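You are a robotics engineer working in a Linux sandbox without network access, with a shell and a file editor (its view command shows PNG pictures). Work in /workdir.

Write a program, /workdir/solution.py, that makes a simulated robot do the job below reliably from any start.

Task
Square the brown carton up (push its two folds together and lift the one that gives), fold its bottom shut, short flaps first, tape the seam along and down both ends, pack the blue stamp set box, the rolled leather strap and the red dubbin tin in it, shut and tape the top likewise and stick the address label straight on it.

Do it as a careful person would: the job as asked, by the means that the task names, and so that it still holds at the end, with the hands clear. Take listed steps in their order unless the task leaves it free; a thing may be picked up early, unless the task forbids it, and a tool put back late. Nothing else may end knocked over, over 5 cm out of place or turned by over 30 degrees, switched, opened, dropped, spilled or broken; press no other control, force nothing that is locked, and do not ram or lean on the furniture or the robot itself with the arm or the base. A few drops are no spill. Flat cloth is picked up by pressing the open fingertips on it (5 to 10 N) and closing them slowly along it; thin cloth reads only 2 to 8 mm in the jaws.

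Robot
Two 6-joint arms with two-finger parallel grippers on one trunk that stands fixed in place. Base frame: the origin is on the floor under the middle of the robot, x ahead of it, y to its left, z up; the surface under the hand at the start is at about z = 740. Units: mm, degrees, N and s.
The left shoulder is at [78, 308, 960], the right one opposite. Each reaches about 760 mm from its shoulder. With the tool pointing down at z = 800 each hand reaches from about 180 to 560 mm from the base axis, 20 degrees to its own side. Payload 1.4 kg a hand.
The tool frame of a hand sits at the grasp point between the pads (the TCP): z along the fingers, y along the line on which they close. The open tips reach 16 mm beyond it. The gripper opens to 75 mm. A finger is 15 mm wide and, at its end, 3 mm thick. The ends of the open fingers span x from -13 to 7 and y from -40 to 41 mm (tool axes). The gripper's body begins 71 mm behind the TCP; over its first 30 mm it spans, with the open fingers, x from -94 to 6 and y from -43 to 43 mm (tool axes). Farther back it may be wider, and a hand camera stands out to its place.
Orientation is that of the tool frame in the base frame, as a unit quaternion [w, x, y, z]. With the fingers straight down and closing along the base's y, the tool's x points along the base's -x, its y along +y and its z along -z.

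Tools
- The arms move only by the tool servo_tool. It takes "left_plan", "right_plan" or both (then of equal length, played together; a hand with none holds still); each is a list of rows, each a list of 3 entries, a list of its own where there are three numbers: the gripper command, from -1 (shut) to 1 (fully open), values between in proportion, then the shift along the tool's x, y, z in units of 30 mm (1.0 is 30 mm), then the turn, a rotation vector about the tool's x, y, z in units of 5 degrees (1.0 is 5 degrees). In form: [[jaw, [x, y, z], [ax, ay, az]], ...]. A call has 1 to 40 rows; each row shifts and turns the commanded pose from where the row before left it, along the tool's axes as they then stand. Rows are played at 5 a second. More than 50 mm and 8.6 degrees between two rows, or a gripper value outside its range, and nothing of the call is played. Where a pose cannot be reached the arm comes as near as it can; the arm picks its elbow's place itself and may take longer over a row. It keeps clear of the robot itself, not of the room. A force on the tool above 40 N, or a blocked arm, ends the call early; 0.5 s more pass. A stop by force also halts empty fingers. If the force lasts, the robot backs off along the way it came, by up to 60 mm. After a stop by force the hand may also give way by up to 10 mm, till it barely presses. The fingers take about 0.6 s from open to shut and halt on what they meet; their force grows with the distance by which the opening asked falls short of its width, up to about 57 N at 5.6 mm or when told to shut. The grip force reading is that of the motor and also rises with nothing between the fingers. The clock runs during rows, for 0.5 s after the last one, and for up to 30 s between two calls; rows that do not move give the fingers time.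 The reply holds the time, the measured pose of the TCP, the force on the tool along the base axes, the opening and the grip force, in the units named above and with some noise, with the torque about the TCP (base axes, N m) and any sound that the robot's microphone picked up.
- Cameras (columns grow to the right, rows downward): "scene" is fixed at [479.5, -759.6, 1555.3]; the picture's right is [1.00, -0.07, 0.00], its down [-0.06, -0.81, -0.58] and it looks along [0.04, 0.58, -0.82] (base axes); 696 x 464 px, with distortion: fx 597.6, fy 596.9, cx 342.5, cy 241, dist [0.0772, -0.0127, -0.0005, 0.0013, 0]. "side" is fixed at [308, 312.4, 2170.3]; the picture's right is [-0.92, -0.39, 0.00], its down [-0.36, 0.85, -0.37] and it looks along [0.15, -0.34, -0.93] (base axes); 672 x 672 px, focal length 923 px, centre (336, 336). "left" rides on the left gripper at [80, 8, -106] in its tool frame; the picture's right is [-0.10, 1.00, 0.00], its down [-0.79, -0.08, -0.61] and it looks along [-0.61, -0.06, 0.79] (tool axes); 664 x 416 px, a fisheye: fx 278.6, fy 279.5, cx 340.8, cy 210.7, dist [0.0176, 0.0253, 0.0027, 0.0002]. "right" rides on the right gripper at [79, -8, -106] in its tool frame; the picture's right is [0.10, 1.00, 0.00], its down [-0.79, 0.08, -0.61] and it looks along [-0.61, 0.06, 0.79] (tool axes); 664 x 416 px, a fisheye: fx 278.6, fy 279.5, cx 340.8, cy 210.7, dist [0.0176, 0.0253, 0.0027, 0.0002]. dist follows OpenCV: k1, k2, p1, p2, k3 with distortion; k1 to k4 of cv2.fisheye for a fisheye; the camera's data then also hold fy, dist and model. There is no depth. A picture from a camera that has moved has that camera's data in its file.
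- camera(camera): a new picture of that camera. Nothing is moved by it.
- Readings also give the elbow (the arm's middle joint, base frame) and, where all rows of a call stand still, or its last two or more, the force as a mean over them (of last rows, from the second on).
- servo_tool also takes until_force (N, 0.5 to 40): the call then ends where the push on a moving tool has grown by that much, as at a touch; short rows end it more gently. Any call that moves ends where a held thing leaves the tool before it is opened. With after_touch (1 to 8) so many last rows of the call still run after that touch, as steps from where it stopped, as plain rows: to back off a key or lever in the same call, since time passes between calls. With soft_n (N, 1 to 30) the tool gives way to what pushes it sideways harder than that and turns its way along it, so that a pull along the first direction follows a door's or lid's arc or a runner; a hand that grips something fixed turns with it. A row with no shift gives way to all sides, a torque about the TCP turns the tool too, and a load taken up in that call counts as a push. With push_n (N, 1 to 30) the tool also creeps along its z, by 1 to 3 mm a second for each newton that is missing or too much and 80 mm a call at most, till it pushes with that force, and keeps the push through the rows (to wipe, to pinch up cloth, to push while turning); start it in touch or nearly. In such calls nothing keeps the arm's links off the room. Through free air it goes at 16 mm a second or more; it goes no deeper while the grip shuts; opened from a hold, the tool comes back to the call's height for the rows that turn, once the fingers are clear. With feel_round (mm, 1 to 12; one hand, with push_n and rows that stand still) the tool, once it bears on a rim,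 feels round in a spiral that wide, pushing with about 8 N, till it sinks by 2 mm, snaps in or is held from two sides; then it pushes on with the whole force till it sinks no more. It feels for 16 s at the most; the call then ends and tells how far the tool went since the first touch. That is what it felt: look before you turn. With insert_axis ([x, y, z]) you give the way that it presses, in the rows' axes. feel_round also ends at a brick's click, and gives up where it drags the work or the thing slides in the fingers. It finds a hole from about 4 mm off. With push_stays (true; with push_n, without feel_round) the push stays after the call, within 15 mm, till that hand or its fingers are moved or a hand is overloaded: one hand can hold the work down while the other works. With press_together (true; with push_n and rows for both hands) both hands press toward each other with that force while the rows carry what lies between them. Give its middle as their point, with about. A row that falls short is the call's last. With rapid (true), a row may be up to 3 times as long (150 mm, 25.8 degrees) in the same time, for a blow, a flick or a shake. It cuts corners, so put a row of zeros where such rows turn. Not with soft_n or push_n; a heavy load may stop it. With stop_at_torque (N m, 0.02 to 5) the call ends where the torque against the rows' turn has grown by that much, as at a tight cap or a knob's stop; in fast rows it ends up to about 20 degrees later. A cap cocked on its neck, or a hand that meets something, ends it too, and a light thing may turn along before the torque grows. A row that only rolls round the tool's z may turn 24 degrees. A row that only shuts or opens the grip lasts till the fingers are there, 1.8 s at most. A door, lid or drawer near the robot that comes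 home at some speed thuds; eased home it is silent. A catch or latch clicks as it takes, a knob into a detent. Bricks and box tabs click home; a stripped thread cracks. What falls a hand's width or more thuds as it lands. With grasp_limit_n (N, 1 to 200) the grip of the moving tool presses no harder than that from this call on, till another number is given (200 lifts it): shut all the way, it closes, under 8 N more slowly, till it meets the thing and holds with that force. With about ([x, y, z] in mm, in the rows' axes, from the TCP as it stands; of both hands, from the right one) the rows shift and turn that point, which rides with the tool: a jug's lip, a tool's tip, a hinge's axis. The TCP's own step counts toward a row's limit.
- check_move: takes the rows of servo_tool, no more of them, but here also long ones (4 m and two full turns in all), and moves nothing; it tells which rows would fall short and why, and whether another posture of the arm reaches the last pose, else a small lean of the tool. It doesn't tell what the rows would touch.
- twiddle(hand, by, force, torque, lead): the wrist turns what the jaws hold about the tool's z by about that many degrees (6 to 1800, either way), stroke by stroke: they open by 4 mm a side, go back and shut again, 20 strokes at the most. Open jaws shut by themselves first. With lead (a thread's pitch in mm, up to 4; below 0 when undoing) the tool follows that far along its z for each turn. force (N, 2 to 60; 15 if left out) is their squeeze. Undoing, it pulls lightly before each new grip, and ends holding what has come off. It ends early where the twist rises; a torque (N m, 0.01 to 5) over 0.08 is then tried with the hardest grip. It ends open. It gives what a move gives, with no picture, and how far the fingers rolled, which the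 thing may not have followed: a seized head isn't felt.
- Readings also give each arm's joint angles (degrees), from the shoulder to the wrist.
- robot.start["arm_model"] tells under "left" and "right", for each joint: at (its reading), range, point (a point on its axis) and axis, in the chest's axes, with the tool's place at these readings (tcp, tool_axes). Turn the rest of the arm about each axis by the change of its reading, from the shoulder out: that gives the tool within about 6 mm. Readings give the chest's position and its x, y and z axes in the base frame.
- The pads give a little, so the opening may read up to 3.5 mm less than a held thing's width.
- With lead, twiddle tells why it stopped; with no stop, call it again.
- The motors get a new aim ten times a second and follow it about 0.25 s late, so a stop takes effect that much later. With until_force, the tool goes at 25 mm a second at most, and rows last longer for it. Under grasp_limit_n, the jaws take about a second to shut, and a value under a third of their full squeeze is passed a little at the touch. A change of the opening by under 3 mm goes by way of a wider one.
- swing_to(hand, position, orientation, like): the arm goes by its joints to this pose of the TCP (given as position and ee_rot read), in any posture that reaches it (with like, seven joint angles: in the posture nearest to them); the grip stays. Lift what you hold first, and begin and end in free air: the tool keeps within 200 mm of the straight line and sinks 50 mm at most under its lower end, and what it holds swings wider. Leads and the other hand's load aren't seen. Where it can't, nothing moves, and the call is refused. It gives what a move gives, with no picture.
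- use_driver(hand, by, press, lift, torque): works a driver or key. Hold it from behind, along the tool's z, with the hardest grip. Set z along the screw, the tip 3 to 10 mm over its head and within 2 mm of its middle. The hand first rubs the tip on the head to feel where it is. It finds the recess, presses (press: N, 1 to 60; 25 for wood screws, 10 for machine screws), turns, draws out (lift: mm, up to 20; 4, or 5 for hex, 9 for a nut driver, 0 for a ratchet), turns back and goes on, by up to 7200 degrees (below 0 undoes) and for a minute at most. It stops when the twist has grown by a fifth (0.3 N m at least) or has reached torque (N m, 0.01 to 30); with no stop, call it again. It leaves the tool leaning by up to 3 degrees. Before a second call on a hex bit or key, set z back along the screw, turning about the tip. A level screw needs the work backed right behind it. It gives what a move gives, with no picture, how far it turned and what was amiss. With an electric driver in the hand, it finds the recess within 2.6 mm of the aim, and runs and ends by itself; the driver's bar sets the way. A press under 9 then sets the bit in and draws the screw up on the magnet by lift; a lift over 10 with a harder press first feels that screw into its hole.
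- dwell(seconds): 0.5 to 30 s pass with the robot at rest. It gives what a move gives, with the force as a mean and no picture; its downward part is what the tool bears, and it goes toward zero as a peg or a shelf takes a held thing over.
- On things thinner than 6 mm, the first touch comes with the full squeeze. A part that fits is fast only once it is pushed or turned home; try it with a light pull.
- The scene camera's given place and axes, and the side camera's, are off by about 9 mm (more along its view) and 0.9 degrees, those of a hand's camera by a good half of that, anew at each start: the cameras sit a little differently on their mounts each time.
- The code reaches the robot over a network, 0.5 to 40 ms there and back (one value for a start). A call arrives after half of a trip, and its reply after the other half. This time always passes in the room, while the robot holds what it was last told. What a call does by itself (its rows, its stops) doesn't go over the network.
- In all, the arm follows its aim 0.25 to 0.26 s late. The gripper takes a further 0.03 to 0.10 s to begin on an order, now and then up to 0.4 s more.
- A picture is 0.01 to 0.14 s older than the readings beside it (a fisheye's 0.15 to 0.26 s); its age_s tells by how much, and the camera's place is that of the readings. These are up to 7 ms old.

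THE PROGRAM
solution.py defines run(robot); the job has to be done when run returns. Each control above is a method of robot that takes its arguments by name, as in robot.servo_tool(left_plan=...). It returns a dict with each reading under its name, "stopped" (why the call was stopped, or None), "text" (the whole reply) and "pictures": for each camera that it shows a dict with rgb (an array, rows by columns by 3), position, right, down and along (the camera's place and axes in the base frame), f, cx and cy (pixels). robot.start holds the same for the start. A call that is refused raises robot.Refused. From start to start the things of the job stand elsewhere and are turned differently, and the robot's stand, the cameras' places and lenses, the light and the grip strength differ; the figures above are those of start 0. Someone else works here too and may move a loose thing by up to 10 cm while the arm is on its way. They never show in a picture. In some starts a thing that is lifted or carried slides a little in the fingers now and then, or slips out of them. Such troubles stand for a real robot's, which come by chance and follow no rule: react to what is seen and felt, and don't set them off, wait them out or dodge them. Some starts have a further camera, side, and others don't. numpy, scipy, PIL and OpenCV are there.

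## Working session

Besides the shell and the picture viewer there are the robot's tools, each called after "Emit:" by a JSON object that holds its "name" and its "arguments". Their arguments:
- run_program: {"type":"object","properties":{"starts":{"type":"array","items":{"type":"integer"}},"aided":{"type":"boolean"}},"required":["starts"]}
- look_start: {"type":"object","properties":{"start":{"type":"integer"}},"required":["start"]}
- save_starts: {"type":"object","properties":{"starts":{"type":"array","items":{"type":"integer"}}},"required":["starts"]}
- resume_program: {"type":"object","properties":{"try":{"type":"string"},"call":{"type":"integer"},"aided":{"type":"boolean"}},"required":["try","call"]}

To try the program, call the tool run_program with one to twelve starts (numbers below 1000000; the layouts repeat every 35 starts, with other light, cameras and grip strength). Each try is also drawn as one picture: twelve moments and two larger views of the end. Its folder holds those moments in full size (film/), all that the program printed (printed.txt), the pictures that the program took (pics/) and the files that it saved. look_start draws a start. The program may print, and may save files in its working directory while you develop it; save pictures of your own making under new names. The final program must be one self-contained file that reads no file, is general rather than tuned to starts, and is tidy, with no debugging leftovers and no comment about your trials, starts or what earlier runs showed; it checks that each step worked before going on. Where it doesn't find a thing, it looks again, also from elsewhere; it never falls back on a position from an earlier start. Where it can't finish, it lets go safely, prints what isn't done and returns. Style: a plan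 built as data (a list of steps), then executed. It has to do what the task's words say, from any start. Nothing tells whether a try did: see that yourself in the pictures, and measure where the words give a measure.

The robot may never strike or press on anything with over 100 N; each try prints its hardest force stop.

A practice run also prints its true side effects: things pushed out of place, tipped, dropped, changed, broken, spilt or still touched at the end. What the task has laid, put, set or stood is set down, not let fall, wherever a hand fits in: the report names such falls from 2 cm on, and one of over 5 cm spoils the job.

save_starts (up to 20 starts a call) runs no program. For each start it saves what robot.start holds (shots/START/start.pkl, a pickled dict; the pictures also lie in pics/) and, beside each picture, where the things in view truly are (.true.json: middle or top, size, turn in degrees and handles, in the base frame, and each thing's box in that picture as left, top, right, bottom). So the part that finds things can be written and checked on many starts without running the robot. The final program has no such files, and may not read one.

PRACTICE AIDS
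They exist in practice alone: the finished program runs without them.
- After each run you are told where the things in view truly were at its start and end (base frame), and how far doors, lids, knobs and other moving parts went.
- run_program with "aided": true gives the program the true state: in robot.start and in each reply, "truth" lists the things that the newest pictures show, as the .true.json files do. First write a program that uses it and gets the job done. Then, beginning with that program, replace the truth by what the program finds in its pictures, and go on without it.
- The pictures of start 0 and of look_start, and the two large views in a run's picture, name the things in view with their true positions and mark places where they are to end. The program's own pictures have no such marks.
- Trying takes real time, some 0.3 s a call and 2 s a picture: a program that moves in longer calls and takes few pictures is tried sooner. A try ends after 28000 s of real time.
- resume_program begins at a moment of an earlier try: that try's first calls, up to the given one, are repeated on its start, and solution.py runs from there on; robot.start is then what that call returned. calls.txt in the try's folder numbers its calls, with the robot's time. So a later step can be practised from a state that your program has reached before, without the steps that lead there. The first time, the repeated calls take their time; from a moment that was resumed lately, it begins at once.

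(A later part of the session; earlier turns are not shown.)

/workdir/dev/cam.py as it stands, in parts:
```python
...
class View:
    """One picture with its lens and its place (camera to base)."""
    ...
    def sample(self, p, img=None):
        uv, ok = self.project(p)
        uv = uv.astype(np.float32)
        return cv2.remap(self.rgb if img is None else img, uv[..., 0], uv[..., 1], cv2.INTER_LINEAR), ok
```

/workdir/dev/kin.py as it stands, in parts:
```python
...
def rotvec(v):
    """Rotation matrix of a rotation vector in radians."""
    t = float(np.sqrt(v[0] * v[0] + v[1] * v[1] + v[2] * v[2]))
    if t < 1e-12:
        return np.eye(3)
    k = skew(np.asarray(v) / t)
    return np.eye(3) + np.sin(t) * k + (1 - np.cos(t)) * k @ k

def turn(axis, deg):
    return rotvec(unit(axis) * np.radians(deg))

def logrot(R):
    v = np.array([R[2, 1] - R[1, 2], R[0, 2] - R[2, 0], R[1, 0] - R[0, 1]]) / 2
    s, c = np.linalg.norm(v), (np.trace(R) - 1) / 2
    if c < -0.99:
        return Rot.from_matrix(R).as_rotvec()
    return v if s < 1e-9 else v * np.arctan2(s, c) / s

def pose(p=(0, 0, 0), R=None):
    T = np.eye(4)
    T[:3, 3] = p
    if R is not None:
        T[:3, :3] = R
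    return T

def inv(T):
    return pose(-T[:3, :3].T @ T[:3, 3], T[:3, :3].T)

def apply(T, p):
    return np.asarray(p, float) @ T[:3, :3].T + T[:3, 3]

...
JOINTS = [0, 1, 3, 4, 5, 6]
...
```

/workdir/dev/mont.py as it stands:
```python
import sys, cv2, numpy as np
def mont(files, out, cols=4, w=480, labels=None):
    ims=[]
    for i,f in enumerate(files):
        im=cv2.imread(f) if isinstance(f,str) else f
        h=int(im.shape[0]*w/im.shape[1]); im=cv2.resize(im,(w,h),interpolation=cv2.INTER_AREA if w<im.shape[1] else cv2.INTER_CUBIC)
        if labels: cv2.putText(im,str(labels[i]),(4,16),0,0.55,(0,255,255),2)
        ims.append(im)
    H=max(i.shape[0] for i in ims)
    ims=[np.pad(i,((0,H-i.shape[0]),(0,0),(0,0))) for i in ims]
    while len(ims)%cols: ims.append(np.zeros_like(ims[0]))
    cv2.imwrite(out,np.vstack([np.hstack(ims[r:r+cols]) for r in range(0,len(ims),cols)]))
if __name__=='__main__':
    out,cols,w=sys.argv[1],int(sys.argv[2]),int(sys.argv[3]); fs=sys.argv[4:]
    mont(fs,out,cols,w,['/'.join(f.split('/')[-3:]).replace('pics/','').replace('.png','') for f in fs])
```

Emit:
{"name": "run_program", "arguments": {"starts": [6], "aided": true}}

```text
start 6: the program ran to its end; ended at 105 s after 134 calls; force stops 0; side effects: none; picture: runs/005_start6/film.png
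truly, at the start (base frame, mm): brown carton middle [437.0, -105.0, 742.0], turned -95.0 degrees; blue stamp set box middle [421.0, 127.0, 762.0], turned -90.0 degrees; brown carton inside top [393.0, -101.0, 828.0], turned -95.0 degrees; rolled leather strap middle [332.0, 169.0, 760.0], turned -90.0 degrees; red dubbin tin middle [333.0, 83.0, 764.0], turned -90.0 degrees; address label middle [566.0, 91.0, 815.0], turned -100.0 degrees; prize tray middle [375.0, 126.0, 746.0], turned -90.0 degrees; brown carton front bottom flap middle [344.0, -97.0, 742.0], turned to 0.0 degrees (shut 90.0, open 0.0); brown carton back bottom flap middle [328.0, -266.0, 752.0], turned to 0.0 degrees (shut 90.0, open 0.0); brown carton left bottom flap middle [351.0, -62.0, 749.0], turned to 0.0 degrees (shut 90.0, open 0.0); brown carton right bottom flap middle [329.0, -301.0, 745.0], turned to -0.0 degrees (shut 90.0, open 0.0); brown carton left wall middle [440.0, -70.0, 749.0], turned to 2.0 degrees (shut 90.0, open 0.0); brown carton back wall middle [422.0, -275.0, 752.0], turned to 178.0 degrees (shut 90.0, open 0.0); brown carton right wall middle [418.0, -310.0, 745.0], turned to 2.0 degrees (shut 90.0, open 0.0); brown carton front top flap middle [530.0, -114.0, 742.0], turned to 0.0 degrees (shut 90.0, open 0.0); brown carton left top flap middle [530.0, -79.0, 749.0], turned to 0.0 degrees (shut 90.0, open 0.0)
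truly, at the end (base frame, mm): brown carton middle [437.0, -105.0, 742.0], turned -95.0 degrees; blue stamp set box middle [421.0, 127.0, 762.0], turned -90.0 degrees; brown carton inside top [393.0, -101.0, 828.0], turned -95.0 degrees; rolled leather strap middle [332.0, 169.0, 760.0], turned -90.0 degrees; red dubbin tin middle [333.0, 83.0, 764.0], turned -90.0 degrees; address label middle [566.0, 91.0, 815.0], turned -100.0 degrees; prize tray middle [375.0, 126.0, 746.0], turned -90.0 degrees; brown carton left bottom flap middle [351.0, -62.0, 749.0], turned to 0.0 degrees (shut 90.0, open 0.0); brown carton left wall middle [440.0, -70.0, 749.0], turned to 2.0 degrees (shut 90.0, open 0.0); brown carton front bottom flap middle [344.0, -97.0, 742.0], turned to 0.0 degrees (shut 90.0, open 0.0); label feeder middle [591.0, 86.0, 777.0], turned -100.0 degrees; brown carton left top flap middle [530.0, -79.0, 749.0], turned to 0.0 degrees (shut 90.0, open 0.0); brown carton front top flap middle [530.0, -114.0, 742.0], turned to 0.0 degrees (shut 90.0, open 0.0); brown carton back bottom flap middle [328.0, -266.0, 752.0], turned to 0.0 degrees (shut 90.0, open 0.0); brown carton back wall middle [422.0, -275.0, 752.0], turned to 178.0 degrees (shut 90.0, open 0.0)
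truly, parts that move: brown carton front bottom flap turns from 90 (shut) to 0 (open) degrees: 0 at the start, 0 to 0 on the way, 0 at the end; brown carton back bottom flap turns from 90 (shut) to 0 (open) degrees: 0 at the start, 0 to 0 on the way, 0 at the end; brown carton left bottom flap turns from 90 (shut) to 0 (open) degrees: 0 at the start, 0 to 0 on the way, 0 at the end; brown carton right bottom flap turns from 90 (shut) to 0 (open) degrees: -0 at the start, -0 to -0 on the way, -0 at the end; brown carton left wall turns from 90 (shut) to 0 (open) degrees: 2 at the start, 2 to 2 on the way, 2 at the end; brown carton back wall turns from 90 (shut) to 0 (open) degrees: 178 at the start, 178 to 178 on the way, 178 at the end; brown carton right wall turns from 90 (shut) to 0 (open) degrees: 2 at the start, 2 to 2 on the way, 2 at the end; brown carton front top flap turns from 90 (shut) to 0 (open) degrees: 0 at the start, 0 to 0 on the way, 0 at the end
 and 0.0 degrees)')]
116 right t 91.6 at [ 541.9 -219.5 1370.5] err [211.9 220.5 620.5] [  9.6 -87.6  -5.6] F [-0.5, 0.6, -0.2] q [11.6 26.1 14.6 51.3 98.9 10.1] None []
117 right t 92.3 at [ 543.2 -219.4 1368.1] err [213.2 220.6 623.1] [  9.5 -87.2  -5.6] F [-0.3, -0.1, 0.4] q [11.6 26.1 14.9 51.3 98.9 10.1] None [('right hand out of reach, approached as far as the arm can', 'row 1 (row 1: the arm is stretched; short by 6.0 mm and 0.0 degrees)')]
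119 right t 93.0 at [ 547.3 -218.7 1363.6] err [217.3 221.3 623.6] [  9.5 -86.7  -5.6] F [0.6, 0.4, -1.0] q [11.5 26.3 15.7 50.8 98.8 10.1] None []
120 right t 93.7 at [ 547.5 -218.7 1364.3] err [217.5 221.3 629.3] [  9.4 -86.9  -5.6] F [0.8, 0.8, 0.3] q [11.5 26.3 15.7 50.6 98.8 10.1] None [('right hand out of reach, approached as far as the arm can', 'row 1 (row 1: the arm is stretched; short by 6.0 mm and 0.0 degrees)')]
121 right t 94.4 at [ 551.8 -218.9 1361.4] err [221.8 221.1 631.4] [  9.5 -86.8  -5.6] F [0.1, 0.9, 0.4] q [11.4 26.2 17.2 49.4 98.7 10.1] None []
123 right t 95.2 at [ 551.9 -218.7 1362.2] err [221.9 221.3 632.2] [  9.5 -87.   -5.6] F [0.8, 0.6, 0.6] q [11.4 26.1 17.2 49.2 98.6 10.1] None []
125 right t 95.9 at [ 551.9 -218.7 1362.2] err [221.9 221.3 632.2] [  9.5 -87.   -5.6] F [0.6, 0.3, 0.6] q [11.4 26.1 17.2 49.2 98.6 10.1] None []
127 right t 96.8 at [ 541.6 -218.6 1363. ] err [211.6 221.4 623. ] [  9.6 -86.7  -5.4] F [1.9, 0.9, 1.5] q [11.6 20.9 25.8 46.2 98.7 10.1] None []
128 right t 97.7 at [ 532.8 -219.7 1365.5] err [202.8 220.3 615.5] [  9.7 -86.8  -5.3] F [2.1, 0.2, 2.1] q [11.7 17.5 30.8 44.4 98.7 10.1] None []
129 right t 98.6 at [ 521.7 -219.7 1365.8] err [191.7 220.3 605.8] [  9.9 -86.8  -5.2] F [2.3, 0.4, 2.8] q [12.  13.7 36.2 42.7 98.8 10.1] None []
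131 right t 99.3 at [ 491.6 -220.9 1367.6] err [161.6 219.1 577.6] [ 10.  -87.   -4.9] F [0.6, -0.3, 1.6] q [13.   5.5 46.3 40.6 99.5 10.1] None []
132 right t 102.5 at [ 551.4 -219.  1372.2] err [221.4 221.  652.2] [ 10.  -88.9  -5.7] F [-1.1, -0.2, 0.0] q [11.4 26.6 15.6 48.3 98.7 10.1] None [('right hand out of reach, approached as far as the arm can', 'row 13 (row 13: the arm is stretched; short by 6.0 mm and 0.0 degrees)')]
133 right t 103.6 at [ 551.3 -219.2 1371.9] err [221.3 220.8 651.9] [  9.9 -88.9  -5.9] F [-0.6, 0.7, -0.6] q [11.3 26.8 15.2 48.6 98.6 10.1] None []
134 right t 104.7 at [ 481.5 -220.8 1365.3] err [151.5 219.2 575.3] [ 10.  -86.9  -5.1] F [0.7, -0.2, 2.1] q [ 13.5   2.7  50.2  39.7 100.   10.1] None []
```

```bash
cd /workdir; cut -c1-330 runs/005_start6/printed.txt | sed 's/hand out of reach, approached as far as the arm can//' | head -48
```

```text
1 left t 3.2 at [198.9 447.7 978.1] err [-1.1 -2.3 -1.9] [-0.1  0.6  1. ] F [-1.2, 0.2, -0.7] q [-43.8  -5.3 110.2  75.7  90.2 -12.8] None []
1 right t 3.2 at [ 198.8 -446.3  979.5] err [-1.2  3.7 -0.5] [ 0.3  0.3 -1. ] F [-1.5, 1.8, -1.2] q [-43.7  -5.7 110.2  75.9  90.  -12.7] None []
6 right t 5.2 at [ 299.4 -299.4  980.7] err [-0.6  0.6  0.7] [0.1 0.3 0.7] F [-2.2, -0.6, -0.5] q [  0.2   2.7 101.7  75.9  89.9  -0.5] None []
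9 right t 6.8 at [ 396.5 -299.1  900.6] err [-3.5  0.9  0.6] [0.1 0.7 0.3] F [-0.5, 1.0, -0.4] q [ 0.1 26.4 90.2 64.1 89.9 -0.3] None []
12 right t 8.1 at [ 299.  -299.1  900.1] err [-1.   0.9  0.1] [0.2 0.9 0.5] F [0.3, -0.2, -0.6] q [  0.1   6.2 116.7  58.   89.8  -0.4] None []
15 right t 9.5 at [ 404.  -299.4  900.6] err [4.  0.6 0.6] [ 0.2 -1.1  0.5] F [-1.5, 0.5, -0.4] q [ 0.1 26.2 90.1 62.4 89.8 -0.3] None []
18 right t 10.8 at [ 506.2 -298.7  878.6] err [ 6.2  1.3 -1.4] [ 0.2 -1.7  0.5] F [-2.3, 0.7, 1.2] q [ 0.1 53.  50.5 74.8 89.8 -0.3] None []
21 right t 12.1 at [ 397.1 -299.4  900.6] err [-2.9  0.6  0.6] [0.2 1.1 0.5] F [2.0, -0.5, 0.6] q [ 0.  27.  89.4 64.8 89.8 -0.3] None []
24 right t 14.1 at [402.6 -98.8 900.3] err [2.6 1.2 0.3] [ 0.8 -0.9  1.1] F [-3.0, -0.3, -1.8] q [27.5 37.5 72.7 68.7 89.7 26.4] None []
27 right t 16.0 at [ 398.3 -297.3  899.3] err [-1.7  2.7 -0.7] [ 0.2  0.3 -1.1] F [2.1, 0.5, -0.1] q [ 0.2 26.6 90.1 63.7 89.8  1.4] None []
30 right t 17.5 at [ 401.1 -447.8  900.4] err [1.1 2.2 0.4] [-0.2 -0.7 -1.3] F [-2.4, 1.3, -0.9] q [-21.2  32.4  81.   66.   89.9 -19.9] None []
33 right t 19.1 at [ 397.6 -300.8  899.3] err [-2.4 -0.8 -0.7] [0.2 0.5 1.3] F [2.4, 0.1, -0.5] q [-0.1 26.6 90.2 63.8 89.8 -1.4] None []
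36 right t 22.0 at [ 397.  -300.3  899.4] err [-3.  -0.3 -0.6] [0.4 0.7 2. ] F [2.3, 0.6, 0.4] q [-7.3 19.8 99.9 61.1 89.8 70.8] None []
39 right t 24.9 at [ 400.9 -297.9  900.4] err [0.9 2.1 0.4] [ 0.1 -0.3 -1.7] F [-2.9, -0.7, -0.1] q [ 0.1 26.4 90.1 63.1 89.9  1.8] None []
42 right t 27.9 at [ 397.4 -299.5  898.9] err [-2.6  0.5 -1.1] [ 0.1  0.6 -1.8] F [3.4, 1.0, 0.4] q [  7.1  19.7 100.   60.8  89.9 -71.2] None []
45 right t 30.8 at [ 402.3 -300.1  900. ] err [ 2.3 -0.1  0. ] [ 0.1 -0.2  1.8] F [-2.6, -0.1, -0.5] q [ 0.1 26.8 89.6 63.4 89.9 -1.7] None []
48 right t 32.4 at [ 441.  -299.6  896.5] err [-9.   0.4 -3.5] [-0.   2.3  0.6] F [2.1, 0.1, -0.1] q [  0.   11.5 113.   27.9  89.7  -0.5] None []
51 right t 33.9 at [ 604.6 -299.   902.8] err [4.6 1.  2.8] [-0.  -1.9  0.6] F [-2.0, -0.4, 0.5] q [ 0.1 44.  64.2 39.9 89.8 -0.5] None []
54 right t 36.4 at [ 355.1 -198.2  951.7] err [5.1 1.8 1.7] [ 0.5 -0.6 -0.7] F [1.1, 0.3, 0.5] q [ 15.7 -16.9 132.   24.8  81.1 -10.4] None []
57 right t 39.2 at [ 351.8 -199.9  901.2] err [1.8 0.1 1.2] [ 1.6 -6.2  2.8] F [-1.8, -0.5, 0.9] q [14.3 41.4 74.9 86.9 84.1  9.9] None [('right ', 'row 11 (row 11: joint 4 at its end (1 is at the shoulder); short by 3.0 mm and 6.0 degrees)')]
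60 right t 42.9 at [ 400.3 -149.3  859.1] err [0.3 0.7 9.1] [ 0.4 -3.8  0.5] F [0.2, 0.6, 0.5] q [ 13.   18.1 115.4  32.4  51.6 -73.9] None []
63 right t 46.0 at [ 404.  -148.5  857.9] err [4.  1.5 7.9] [ 1.1 -7.1  3.4] F [0.1, -0.1, 1.2] q [  6.7  29.8 104.6  35.7  49.6   4.4] None []
66 right t 49.0 at [ 405.7 -391.7  881. ] err [5.7 8.3 1. ] [ 3.3 -5.   1.6] F [-0.2, 1.2, 1.8] q [  1.3  26.7 101.5  46.5 126.7  -0.2] None []
69 right t 50.7 at [ 300.2 -307.   974.6] err [ 0.2 -7.  -5.4] [ 0.  -6.2  1.3] F [1.1, 1.4, 1.8] q [ -1.3  -3.1 108.   68.8  89.8  -2.6] None []
72 right t 52.6 at [ 201.2 -456.5  962.8] err [  1.2  -6.5 -17.2] [ 1.2 -4.9  1.3] F [-1.9, 0.7, -0.9] q [-47.6  -6.5 114.1  69.9  85.6 -18.7] None []
73 left t 54.9 at [298.7 201.9 978.8] err [-1.3  1.9 -1.2] [-0.3  0.1 -0.7] F [-1.9, -0.4, -0.9] q [19.   5.9 98.7 75.4 89.6 18.3] None []
76 left t 56.6 at [398.1  99.7 901.8] err [-1.9 -0.3  1.8] [-0.6  0.  -0.6] F [-2.0, 1.7, -0.2] q [27.5 37.3 72.9 69.6 89.5 27. ] None []
79 left t 58.6 at [396.    2.4 898.5] err [-4.   2.4 -1.5] [0.6 1.5 1.1] F [2.6, -2.0, 0.1] q [41.4 33.3 79.6 48.5 90.4  2.6] None []
82 left t 59.9 at [447.  -93.5 898.9] err [-3.   6.5 -1.1] [1.2 1.2 0.9] F [-2.2, 1.7, 1.2] q [44.9 40.1 74.4 27.3 87.2 -3.2] None []
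85 left t 62.2 at [448.  -96.8 894.9] err [-2.   3.2 -5.1] [ 1.6 -0.4 -0.9] F [2.8, -1.8, -0.1] q [40.4 38.5 81.4 21.4 84.4 51. ] None []
88 left t 64.5 at [552.3  96.7 923.2] err [ 2.3 -3.3  3.2] [-1.4 -0.6  0.4] F [-3.4, 2.0, -0.4] q [ 24.1  43.   60.7  47.5 101.   22.1] None []
91 left t 68.0 at [351.4 102.8 974.2] err [ 1.4  2.8 -5.8] [0.7 2.2 1.6] F [1.2, -0.4, 0.7] q [ 12.6 -12.  150.2 -28.3  35.5 -14.6] None []
91 right t 68.0 at [402.5 -80.8 999. ] err [-17.5  -0.8  -1. ] [ 0.3 -2.1  2.5] F [-0.8, -0.7, 0.1] q [ 45.7  -0.8 153.6 -65.3 123.3  -1.4] None []
94 right t 71.1 at [ 406.5  -81.2 1008.3] err [-13.5  -1.2   8.3] [-1.  -4.9  1.7] F [0.2, 0.0, 1.4] q [ 36.4   9.5 160.3 -84.8 114.6  86. ] None []
97 right t 76.9 at [ 405.8  -78.7 1007.8] err [-14.2   1.3   7.8] [ 2.5 -4.2  2.3] F [-0.2, -1.3, 1.1] q [ 52.7  17.2 149.2 -82.4 130.3 -92.2] None []
100 right t 80.1 at [ 406.6  -80.9 1014.9] err [-13.4  -0.9  14.9] [ 0.8 -5.9  1.6] F [0.7, 1.4, -1.2] q [ 45.8   0.2 153.  -70.3 124.   -4.3] None []
104 right t 83.7 at [ 510.6 -196.5 1419.9] err [-49.4  -6.5  19.9] [ 1.5 -7.1  1.7] F [-0.3, 0.8, 0.4] q [ 19.1  19.8  20.8  42.  107.4  -0.8] None [('right ', 'row 15 (row 15: the arm is stretched; short by 9.0 mm and 0.0 degrees)')]
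106 right t 85.7 at [ 509.2 -196.2 1416.8] err [-50.8  -6.2  16.8] [ 1.3 -6.2  2.1] F [-0.8, -1.0, -1.2] q [ 19.1  20.3  19.4  43.8 107.   -0.7] None []
108 right t 86.6 at [ 509.9 -191.  1414.7] err [-50.1 -41.  -25.3] [-79.2  -6.   -2.2] F [-0.1, 1.8, 1.1] q [ 18.8  20.3  19.7  44.2 107.    8.9] None [('right ', 'row 2 (row 2: the arm is stretched; short by 4.0 mm and 3.0 degrees)')]
110 right t 87.3 at [ 504.8 -199.5 1419.7] err [104.8 100.5 419.7] [ 11.1 -55.6  -3.2] F [-1.3, 0.3, 0.0] q [ 17.9  20.   18.3  45.5 106.6   9.2] None [('right ', 'row 1 (row 1: the arm is stretched; short by 19.0 mm and 4.0 degrees)')]
111 right t 88.4 at [ 530.3 -220.8 1380.8] err [200.3 219.2 590.8] [  9.5 -88.7  -6. ] F [-0.6, 0.5, -0.6] q [12.  23.6 16.6 50.7 99.5 10.1] None [('right ', 'row 2 (row 2: the arm is stretched; short by 9.0 mm and 2.0 degrees)')]
112 right t 89.3 at [ 533.5 -219.8 1377.2] err [203.5 220.2 612.2] [  9.7 -88.1  -5.7] F [-1.4, -0.8, -0.4] q [12.  24.6 15.5 51.3 99.4 10.1] None [('right ', 'row 2 (row 2: the arm is stretched; short by 6.0 mm and 0.0 degrees)')]
113 right t 90.0 at [ 537.3 -219.5 1374.6] err [207.3 220.5 614.6] [  9.5 -88.   -5.8] F [-0.6, 0.1, 0.3] q [11.9 25.3 15.  51.2 99.3 10.1] None []
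115 right t 90.7 at [ 538.6 -218.9 1375.1] err [208.6 221.1 620.1] [  9.7 -88.3  -5.8] F [-0.6, -0.5, -0.5] q [11.9 25.7 14.5 51.1 99.3 10.1] None [('right ', 'row 1 (row 1: the arm is stretched; short by 5.0 mm and 0.0 degrees)')]
116 right t 91.6 at [ 541.9 -219.5 1370.5] err [211.9 220.5 620.5] [  9.6 -87.6  -5.6] F [-0.5, 0.6, -0.2] q [11.6 26.1 14.6 51.3 98.9 10.1] None []
117 right t 92.3 at [ 543.2 -219.4 1368.1] err [213.2 220.6 623.1] [  9.5 -87.2  -5.6] F [-0.3, -0.1, 0.4] q [11.6 26.1 14.9 51.3 98.9 10.1] None [('right ', 'row 1 (row 1: the arm is stretched; short by 6.0 mm and 0.0 degrees)')]
119 right t 93.0 at [ 547.3 -218.7 1363.6] err [217.3 221.3 623.6] [  9.5 -86.7  -5.6] F [0.6, 0.4, -1.0] q [11.5 26.3 15.7 50.8 98.8 10.1] None []
120 right t 93.7 at [ 547.5 -218.7 1364.3] err [217.5 221.3 629.3] [  9.4 -86.9  -5.6] F [0.8, 0.8, 0.3] q [11.5 26.3 15.7 50.6 98.8 10.1] None [('right ', 'row 1 (row 1: the arm is stretched; short by 6.0 mm and 0.0 degrees)')]
```

```bash
cd /workdir; python3 - <<'E'
import pickle,sys,cv2
sys.path.insert(0,'dev')
from mont import mont
L=pickle.load(open('runs/005_start6/log.pkl','rb'))
D={l['n']:l for l in L}
ns=[92,95,98,101,105,107]
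mont([D[n]['pic']['rgb'][:,:,::-1].copy() for n in ns],'v/a.png',3,664,ns)
E
```

```text
(no output)
```

View /workdir/v/a.png

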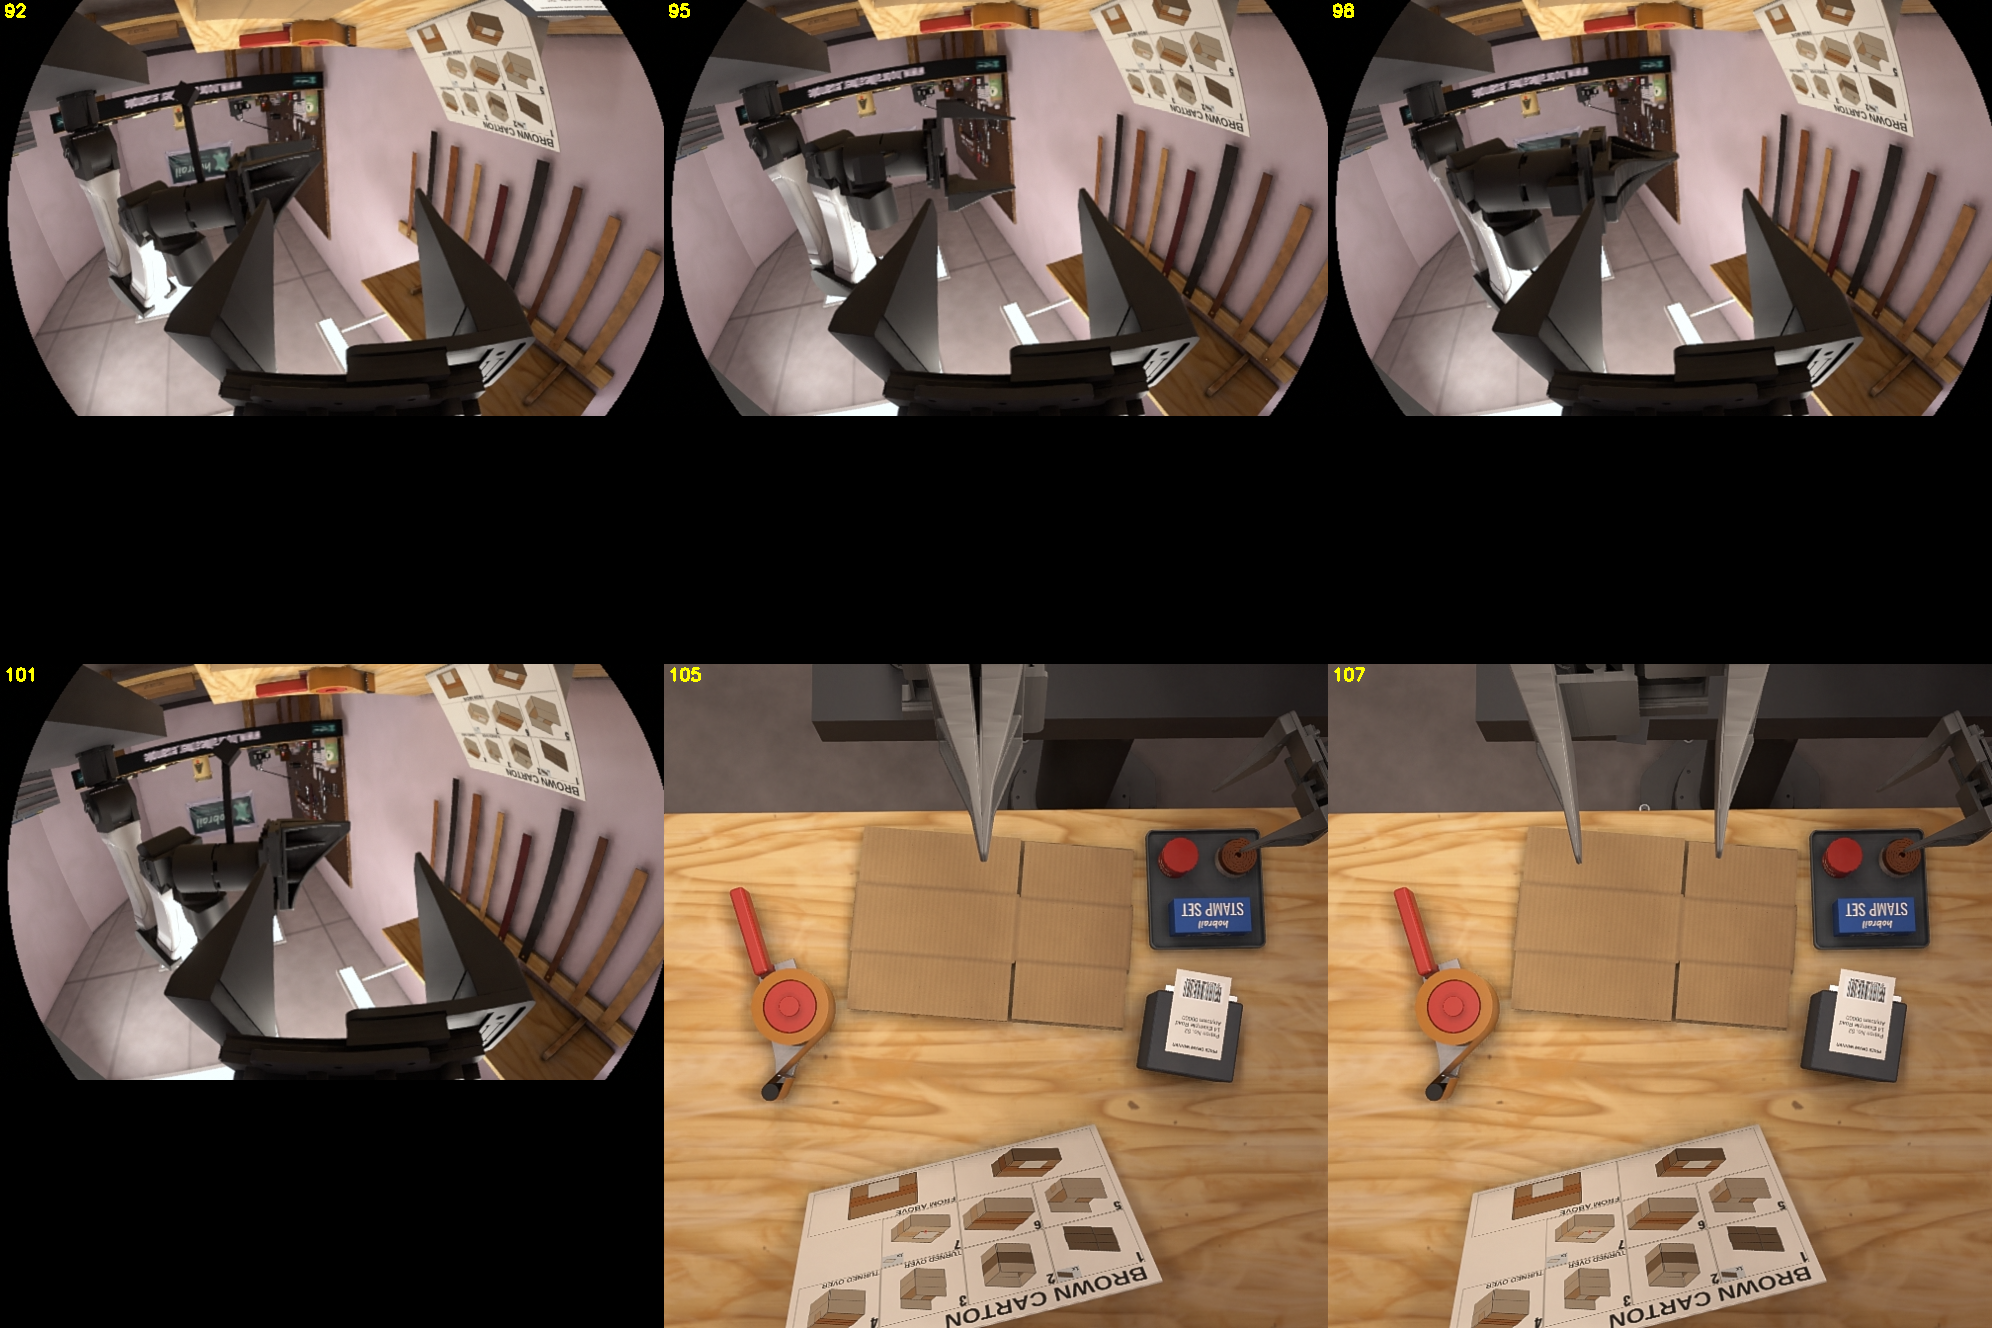

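```bash
cd /workdir; cat > dev/grain.py <<'E'
from cam import *
TABLE = 740.0
CELL = 1.5
GRID = np.stack(np.meshgrid(np.arange(150, 1000, CELL), np.arange(-850, 550, CELL), [TABLE], indexing='ij'), -1)[:, :, 0].astype(np.float32)

def blur(a, s):
    return cv2.GaussianBlur(a, (0, 0), s)

def wood_like(rgb):
    c = blur(rgb.astype(np.float32), 1.0)
    r, g, b = c[..., 0], c[..., 1], c[..., 2]
    return (r > 80) & (g > 0.5 * r) & (b < 0.93 * g) & (g < 1.05 * r) & (b < 0.86 * r)

def grain(view, level=TABLE):
    """The picture laid on the table's plane and band-passed, and where it shows something like wood."""
    G = GRID.copy(); G[..., 2] = level
    img = np.dstack([np.log(view.rgb[..., 1:].astype(np.float32).sum(2) + 20), cv2.erode(wood_like(view.rgb).astype(np.float32), np.ones((5, 5)))])
    flat, ok = view.sample(G, img)
    d = G - view.T[:3, 3].astype(np.float32)
    foot = (d * d).sum(-1) / np.abs(d[..., 2]) / view.f[0]
    m = (ok & (flat[..., 1] > 0.99) & (foot < 4.5)).astype(np.float32)
    a = flat[..., 0] * m
    band = blur(a, 1.0) / (blur(m, 1.0) + 1e-4) - blur(a, 5) / (blur(m, 5) + 1e-4)
    return np.tanh(band * m / 0.06), m

def match(A, B, reach, half=16, stride=20, least=0.6):
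    """Places of patches in A, their places in B, and how well each direction is fixed."""
    (a, ma), (b, mb) = A, B
    k = 2 * half + 1
    both = cv2.blur(ma * mb, (k, k))
    e = half + reach
    out = []
    for i, j in np.argwhere(both[e:-e:stride, e:-e:stride] > 0.9) * stride + e:
        c = cv2.matchTemplate(b[i - e:i + e + 1, j - e:j + e + 1], a[i - half:i + half + 1, j - half:j + half + 1], cv2.TM_CCOEFF_NORMED)
        u, v = np.unravel_index(c.argmax(), c.shape)
        if c[u, v] < least or min(u, v) == 0 or max(u, v) == 2 * reach:
            continue
        n = c[u - 1:u + 2, v - 1:v + 2].astype(float)
        g = np.array([n[2, 1] - n[0, 1], n[1, 2] - n[1, 0]]) / 2
        xy = (n[2, 2] + n[0, 0] - n[0, 2] - n[2, 0]) / 4
        H = -np.array([[n[2, 1] + n[0, 1] - 2 * n[1, 1], xy], [xy, n[1, 2] + n[1, 0] - 2 * n[1, 1]]])
        w, V = np.linalg.eigh(H)
        if w[0] < 1e-3:
            continue
        s = np.clip(np.linalg.solve(H, g), -1, 1) + (u - reach, v - reach)
        W = (V * np.sqrt(w / (1.05 - n[1, 1]))).T * 4 / CELL
        out.append(np.r_[GRID[i, j, :2], GRID[i, j, :2] + s * CELL, W.ravel()])
    return np.array(out).reshape(-1, 8)
E
cat > dev/a1.py <<'E'
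import pickle,sys,time
from grain import *
from mont import mont
np.set_printoptions(precision=2,suppress=True,linewidth=200)
L=pickle.load(open(sys.argv[1]+'/log.pkl','rb'))
L=[l for i,l in enumerate(L) if (l['cam'] in('left','right') and l['n']<90) or i<2]
V=[View(l['pic'],l['cam']) for l in L]
t=time.time()
G=[grain(v) for v in V]; print(time.time()-t)
mont([cv2.cvtColor((g[0]*120+128*g[1]).clip(0,255).astype(np.uint8),cv2.COLOR_GRAY2BGR) for g in [G[0],G[1],G[4],G[10]]],'v/a.png',2,800)
E
PYTHONPATH=dev python3 dev/a1.py runs/005_start6
```

```text
Traceback (most recent call last):
  File "/workdir/dev/a1.py", line 2, in <module>
    from grain import *
  File "/workdir/dev/grain.py", line 1, in <module>
    from cam import *
  File "/workdir/dev/cam.py", line 1, in <module>
    import cv2
ModuleNotFoundError: No module named 'cv2'
```

View /workdir/v/a.png

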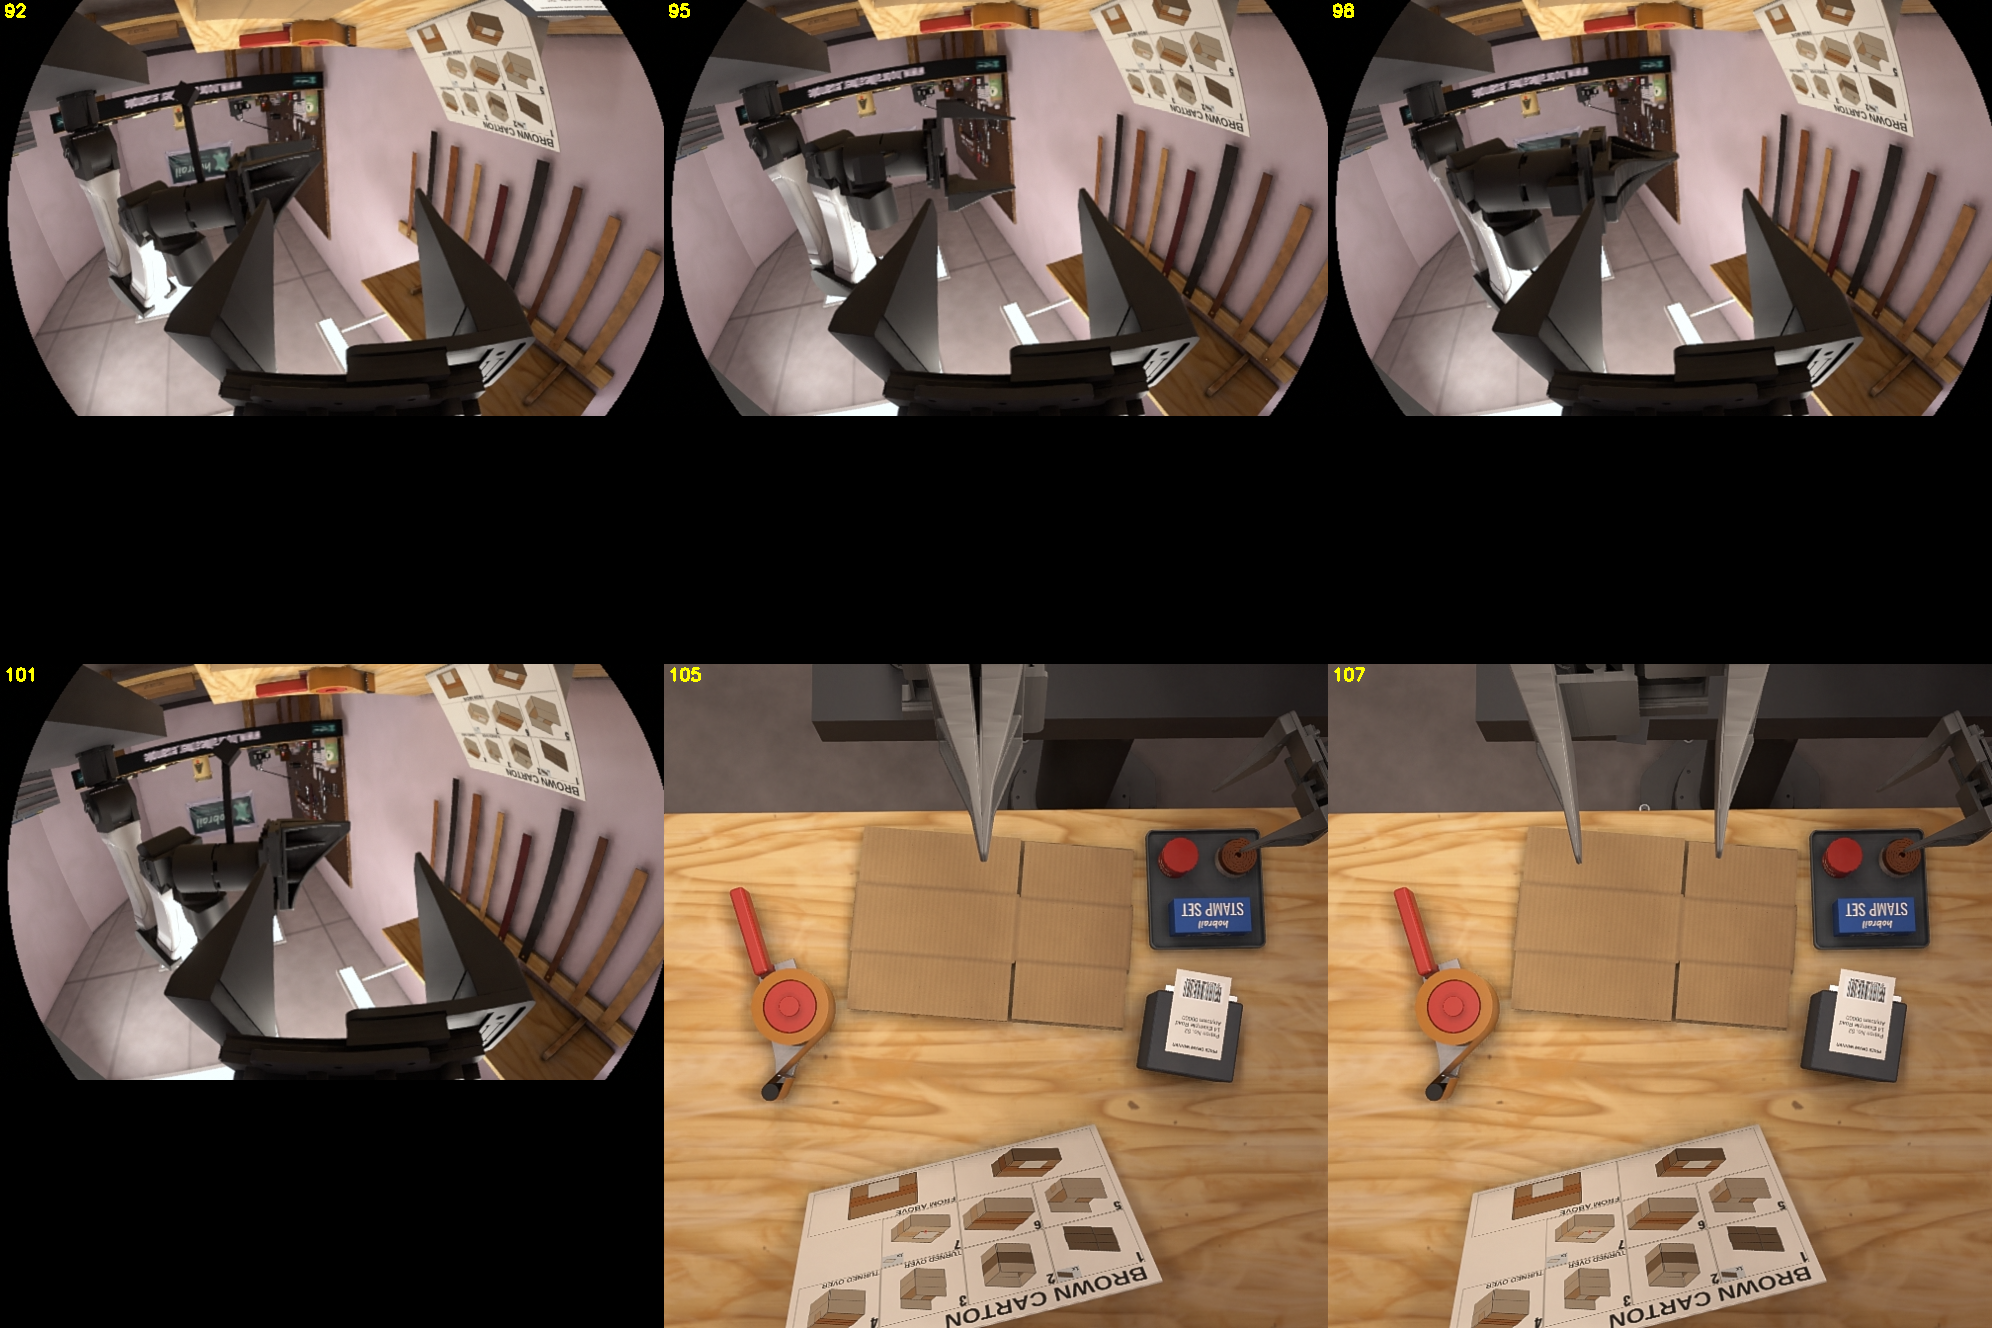

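```bash
cd /workdir; rm -f v/a.png; python3 dev/a1.py runs/005_start6
```

```text
1.6415529251098633
```

View /workdir/v/a.png

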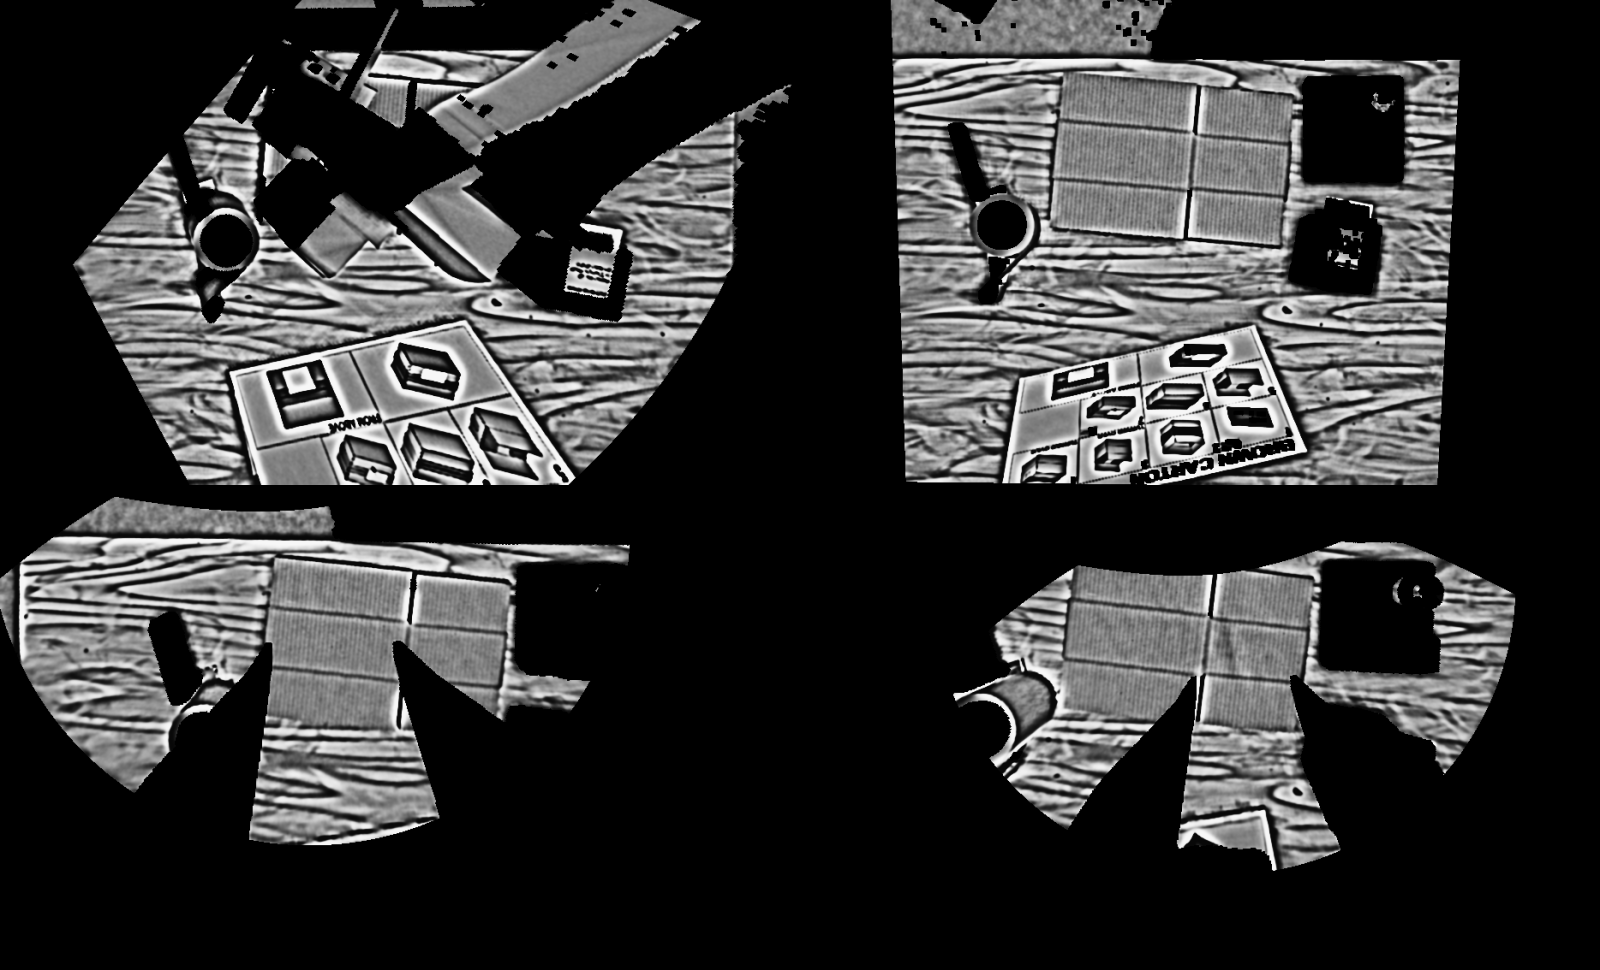

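```bash
cd /workdir; cat > dev/a1.py <<'E'
import pickle,sys,time,json,glob
from grain import *
np.set_printoptions(precision=2,suppress=True,linewidth=200)
L=pickle.load(open(sys.argv[1]+'/log.pkl','rb'))
st=int(sys.argv[1].split('start')[-1])%35
TR={}
for f in glob.glob(f'shots/{st}/pics/*.true.json'):
    for t in json.load(open(f))['things']: TR[t['name']]=t
c=TR['brown carton']; C=pose(c['centre'],turn(Z,c['yaw']))
q=apply(inv(C),GRID); free=~((np.abs(q[...,0]-85)<215)&(np.abs(q[...,1])<146))
L=[l for i,l in enumerate(L) if (l['cam'] in('left','right') and l['n']<int(sys.argv[2])) or i<2]
V=[View(l['pic'],l['cam']) for l in L]
def gr(v):
    a,m=grain(v); return a*free,m*free
def hit(T,r):
    d=r@T[:3,:3].T; s=(TABLE-T[2,3])/d[:,2]; w=d*s[:,None]
    P=np.zeros((len(r),2,3)); P[:,0,0]=P[:,1,1]=1; P[:,:,2]=-d[:,:2]/d[:,2:]
    Jr=np.stack([np.cross(e,w) for e in np.eye(3)],-1)
    return (T[:3,3]+w)[:,:2],np.concatenate([P,P@Jr],-1)
def solve(M,scales):
    n=len(V)
    for sc in scales:
        H=np.zeros((6*n,6*n)); g=np.zeros(6*n); R=[]
        for i,j,ra,rb,W in M:
            pa,Ja=hit(V[i].T,ra); pb,Jb=hit(V[j].T,rb)
            r=(W@(pa-pb)[...,None])[...,0]; J=W@np.concatenate([Ja,-Jb],-1)
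            e=np.linalg.norm(r,axis=1); w=1/(1+(e/sc)**2); R.append(e)
            J=(J*w[:,None,None]).reshape(-1,12); r=(r*w[:,None]).ravel()
            ix=np.r_[6*i:6*i+6,6*j:6*j+6]; H[np.ix_(ix,ix)]+=J.T@J; g[ix]+=J.T@r
        for i,v in enumerate(V):
            s=np.array([8,8,8,.01,.01,.01]) if i<2 else np.array([20,20,20,.1,.1,.1])
            r=np.r_[v.T[:3,3]-v.given[:3,3],logrot(v.T[:3,:3]@v.given[:3,:3].T)]
            H[6*i:6*i+6,6*i:6*i+6]+=np.diag(1/s**2); g[6*i:6*i+6]+=r/s**2
        d=-np.linalg.solve(H,g).reshape(n,6)
        for v,x in zip(V,d): v.T=pose(v.T[:3,3]+x[:3],rotvec(x[3:])@v.T[:3,:3])
    R=np.concatenate(R); print(len(R),np.percentile(R,[25,50,75,90]))
def pairs(P,reach,**kw):
    G=[gr(v) for v in V]; M=[]
    for i,j in P:
        m=match(G[i],G[j],reach,**kw)
        if len(m)<3: continue
        ray=lambda v,p:(np.c_[p,np.full(len(p),TABLE)]-v.T[:3,3])@v.T[:3,:3]
        M.append((i,j,ray(V[i],m[:,:2]),ray(V[j],m[:,2:4]),m[:,4:].reshape(-1,2,2)))
    return M
n=len(V)
star=[(i,1) for i in range(n) if i!=1]
solve(pairs(star,36,least=0.5,stride=12),[200,100,50,30,20,10,10,5,5])
solve(pairs(star,16,stride=12),[50,30,20,10,10,5,5,3])
al=[(i,j) for i in range(n) for j in range(i)]
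solve(pairs(al,6),[10,5,3,3,2,2])
M=pairs(al,3); solve(M,[3,2,2,1,1,1])
cnt=np.zeros(n,int)
for i,j,a,b,W in M: cnt[[i,j]]+=len(a)
out=[]
for l,v,c in zip(L,V,cnt):
    s=''
    if v.fish:
        h=l['cam']; w,x,y,z=l['read'][h+'_ee_rot']; T=pose(l['read'][h+'_position'],Rot.from_quat([x,y,z,w]).as_matrix())
        E=v.T@inv(v.given)@T; q=np.array(l['read'][h+'_joint angles'])[JOINTS]
        s=f'tcp {E[:3,3]-T[:3,3]} tool {(inv(T)@E)[:3,3]} {np.degrees(logrot((inv(T)@E)[:3,:3]))} q {q.round()}'
        out.append(dict(h=h,T=T,E=E,q=q,c=c,n=l['n'],read=l['read']))
    print(l['n'],l['cam'][0],c,v.T[:3,3]-v.given[:3,3],np.degrees(logrot(v.T[:3,:3]@v.given[:3,:3].T)),s)
pickle.dump(out,open(sys.argv[1]+'/ba.pkl','wb'))
pickle.dump([(l['n'],v) for l,v in zip(L,V)],open(sys.argv[1]+'/views.pkl','wb'))
E
time python3 dev/a1.py runs/005_start6 90
```

```text
6301 [0.02 0.05 0.09 0.13]Traceback (most recent call last):
  File "/workdir/dev/a1.py", line 48, in <module>
    solve(pairs(star,16,stride=12),[50,30,20,10,10,5,5,3])
    ~~~~~^^^^^^^^^^^^^^^^^^^^^^^^^^^^^^^^^^^^^^^^^^^^^^^^^
  File "/workdir/dev/a1.py", line 36, in solve
    R=np.concatenate(R); print(len(R),np.percentile(R,[25,50,75,90]))
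ValueError: need at least one array to concatenate

real	0m4.914s
user	0m4.636s
sys	0m0.643s
```

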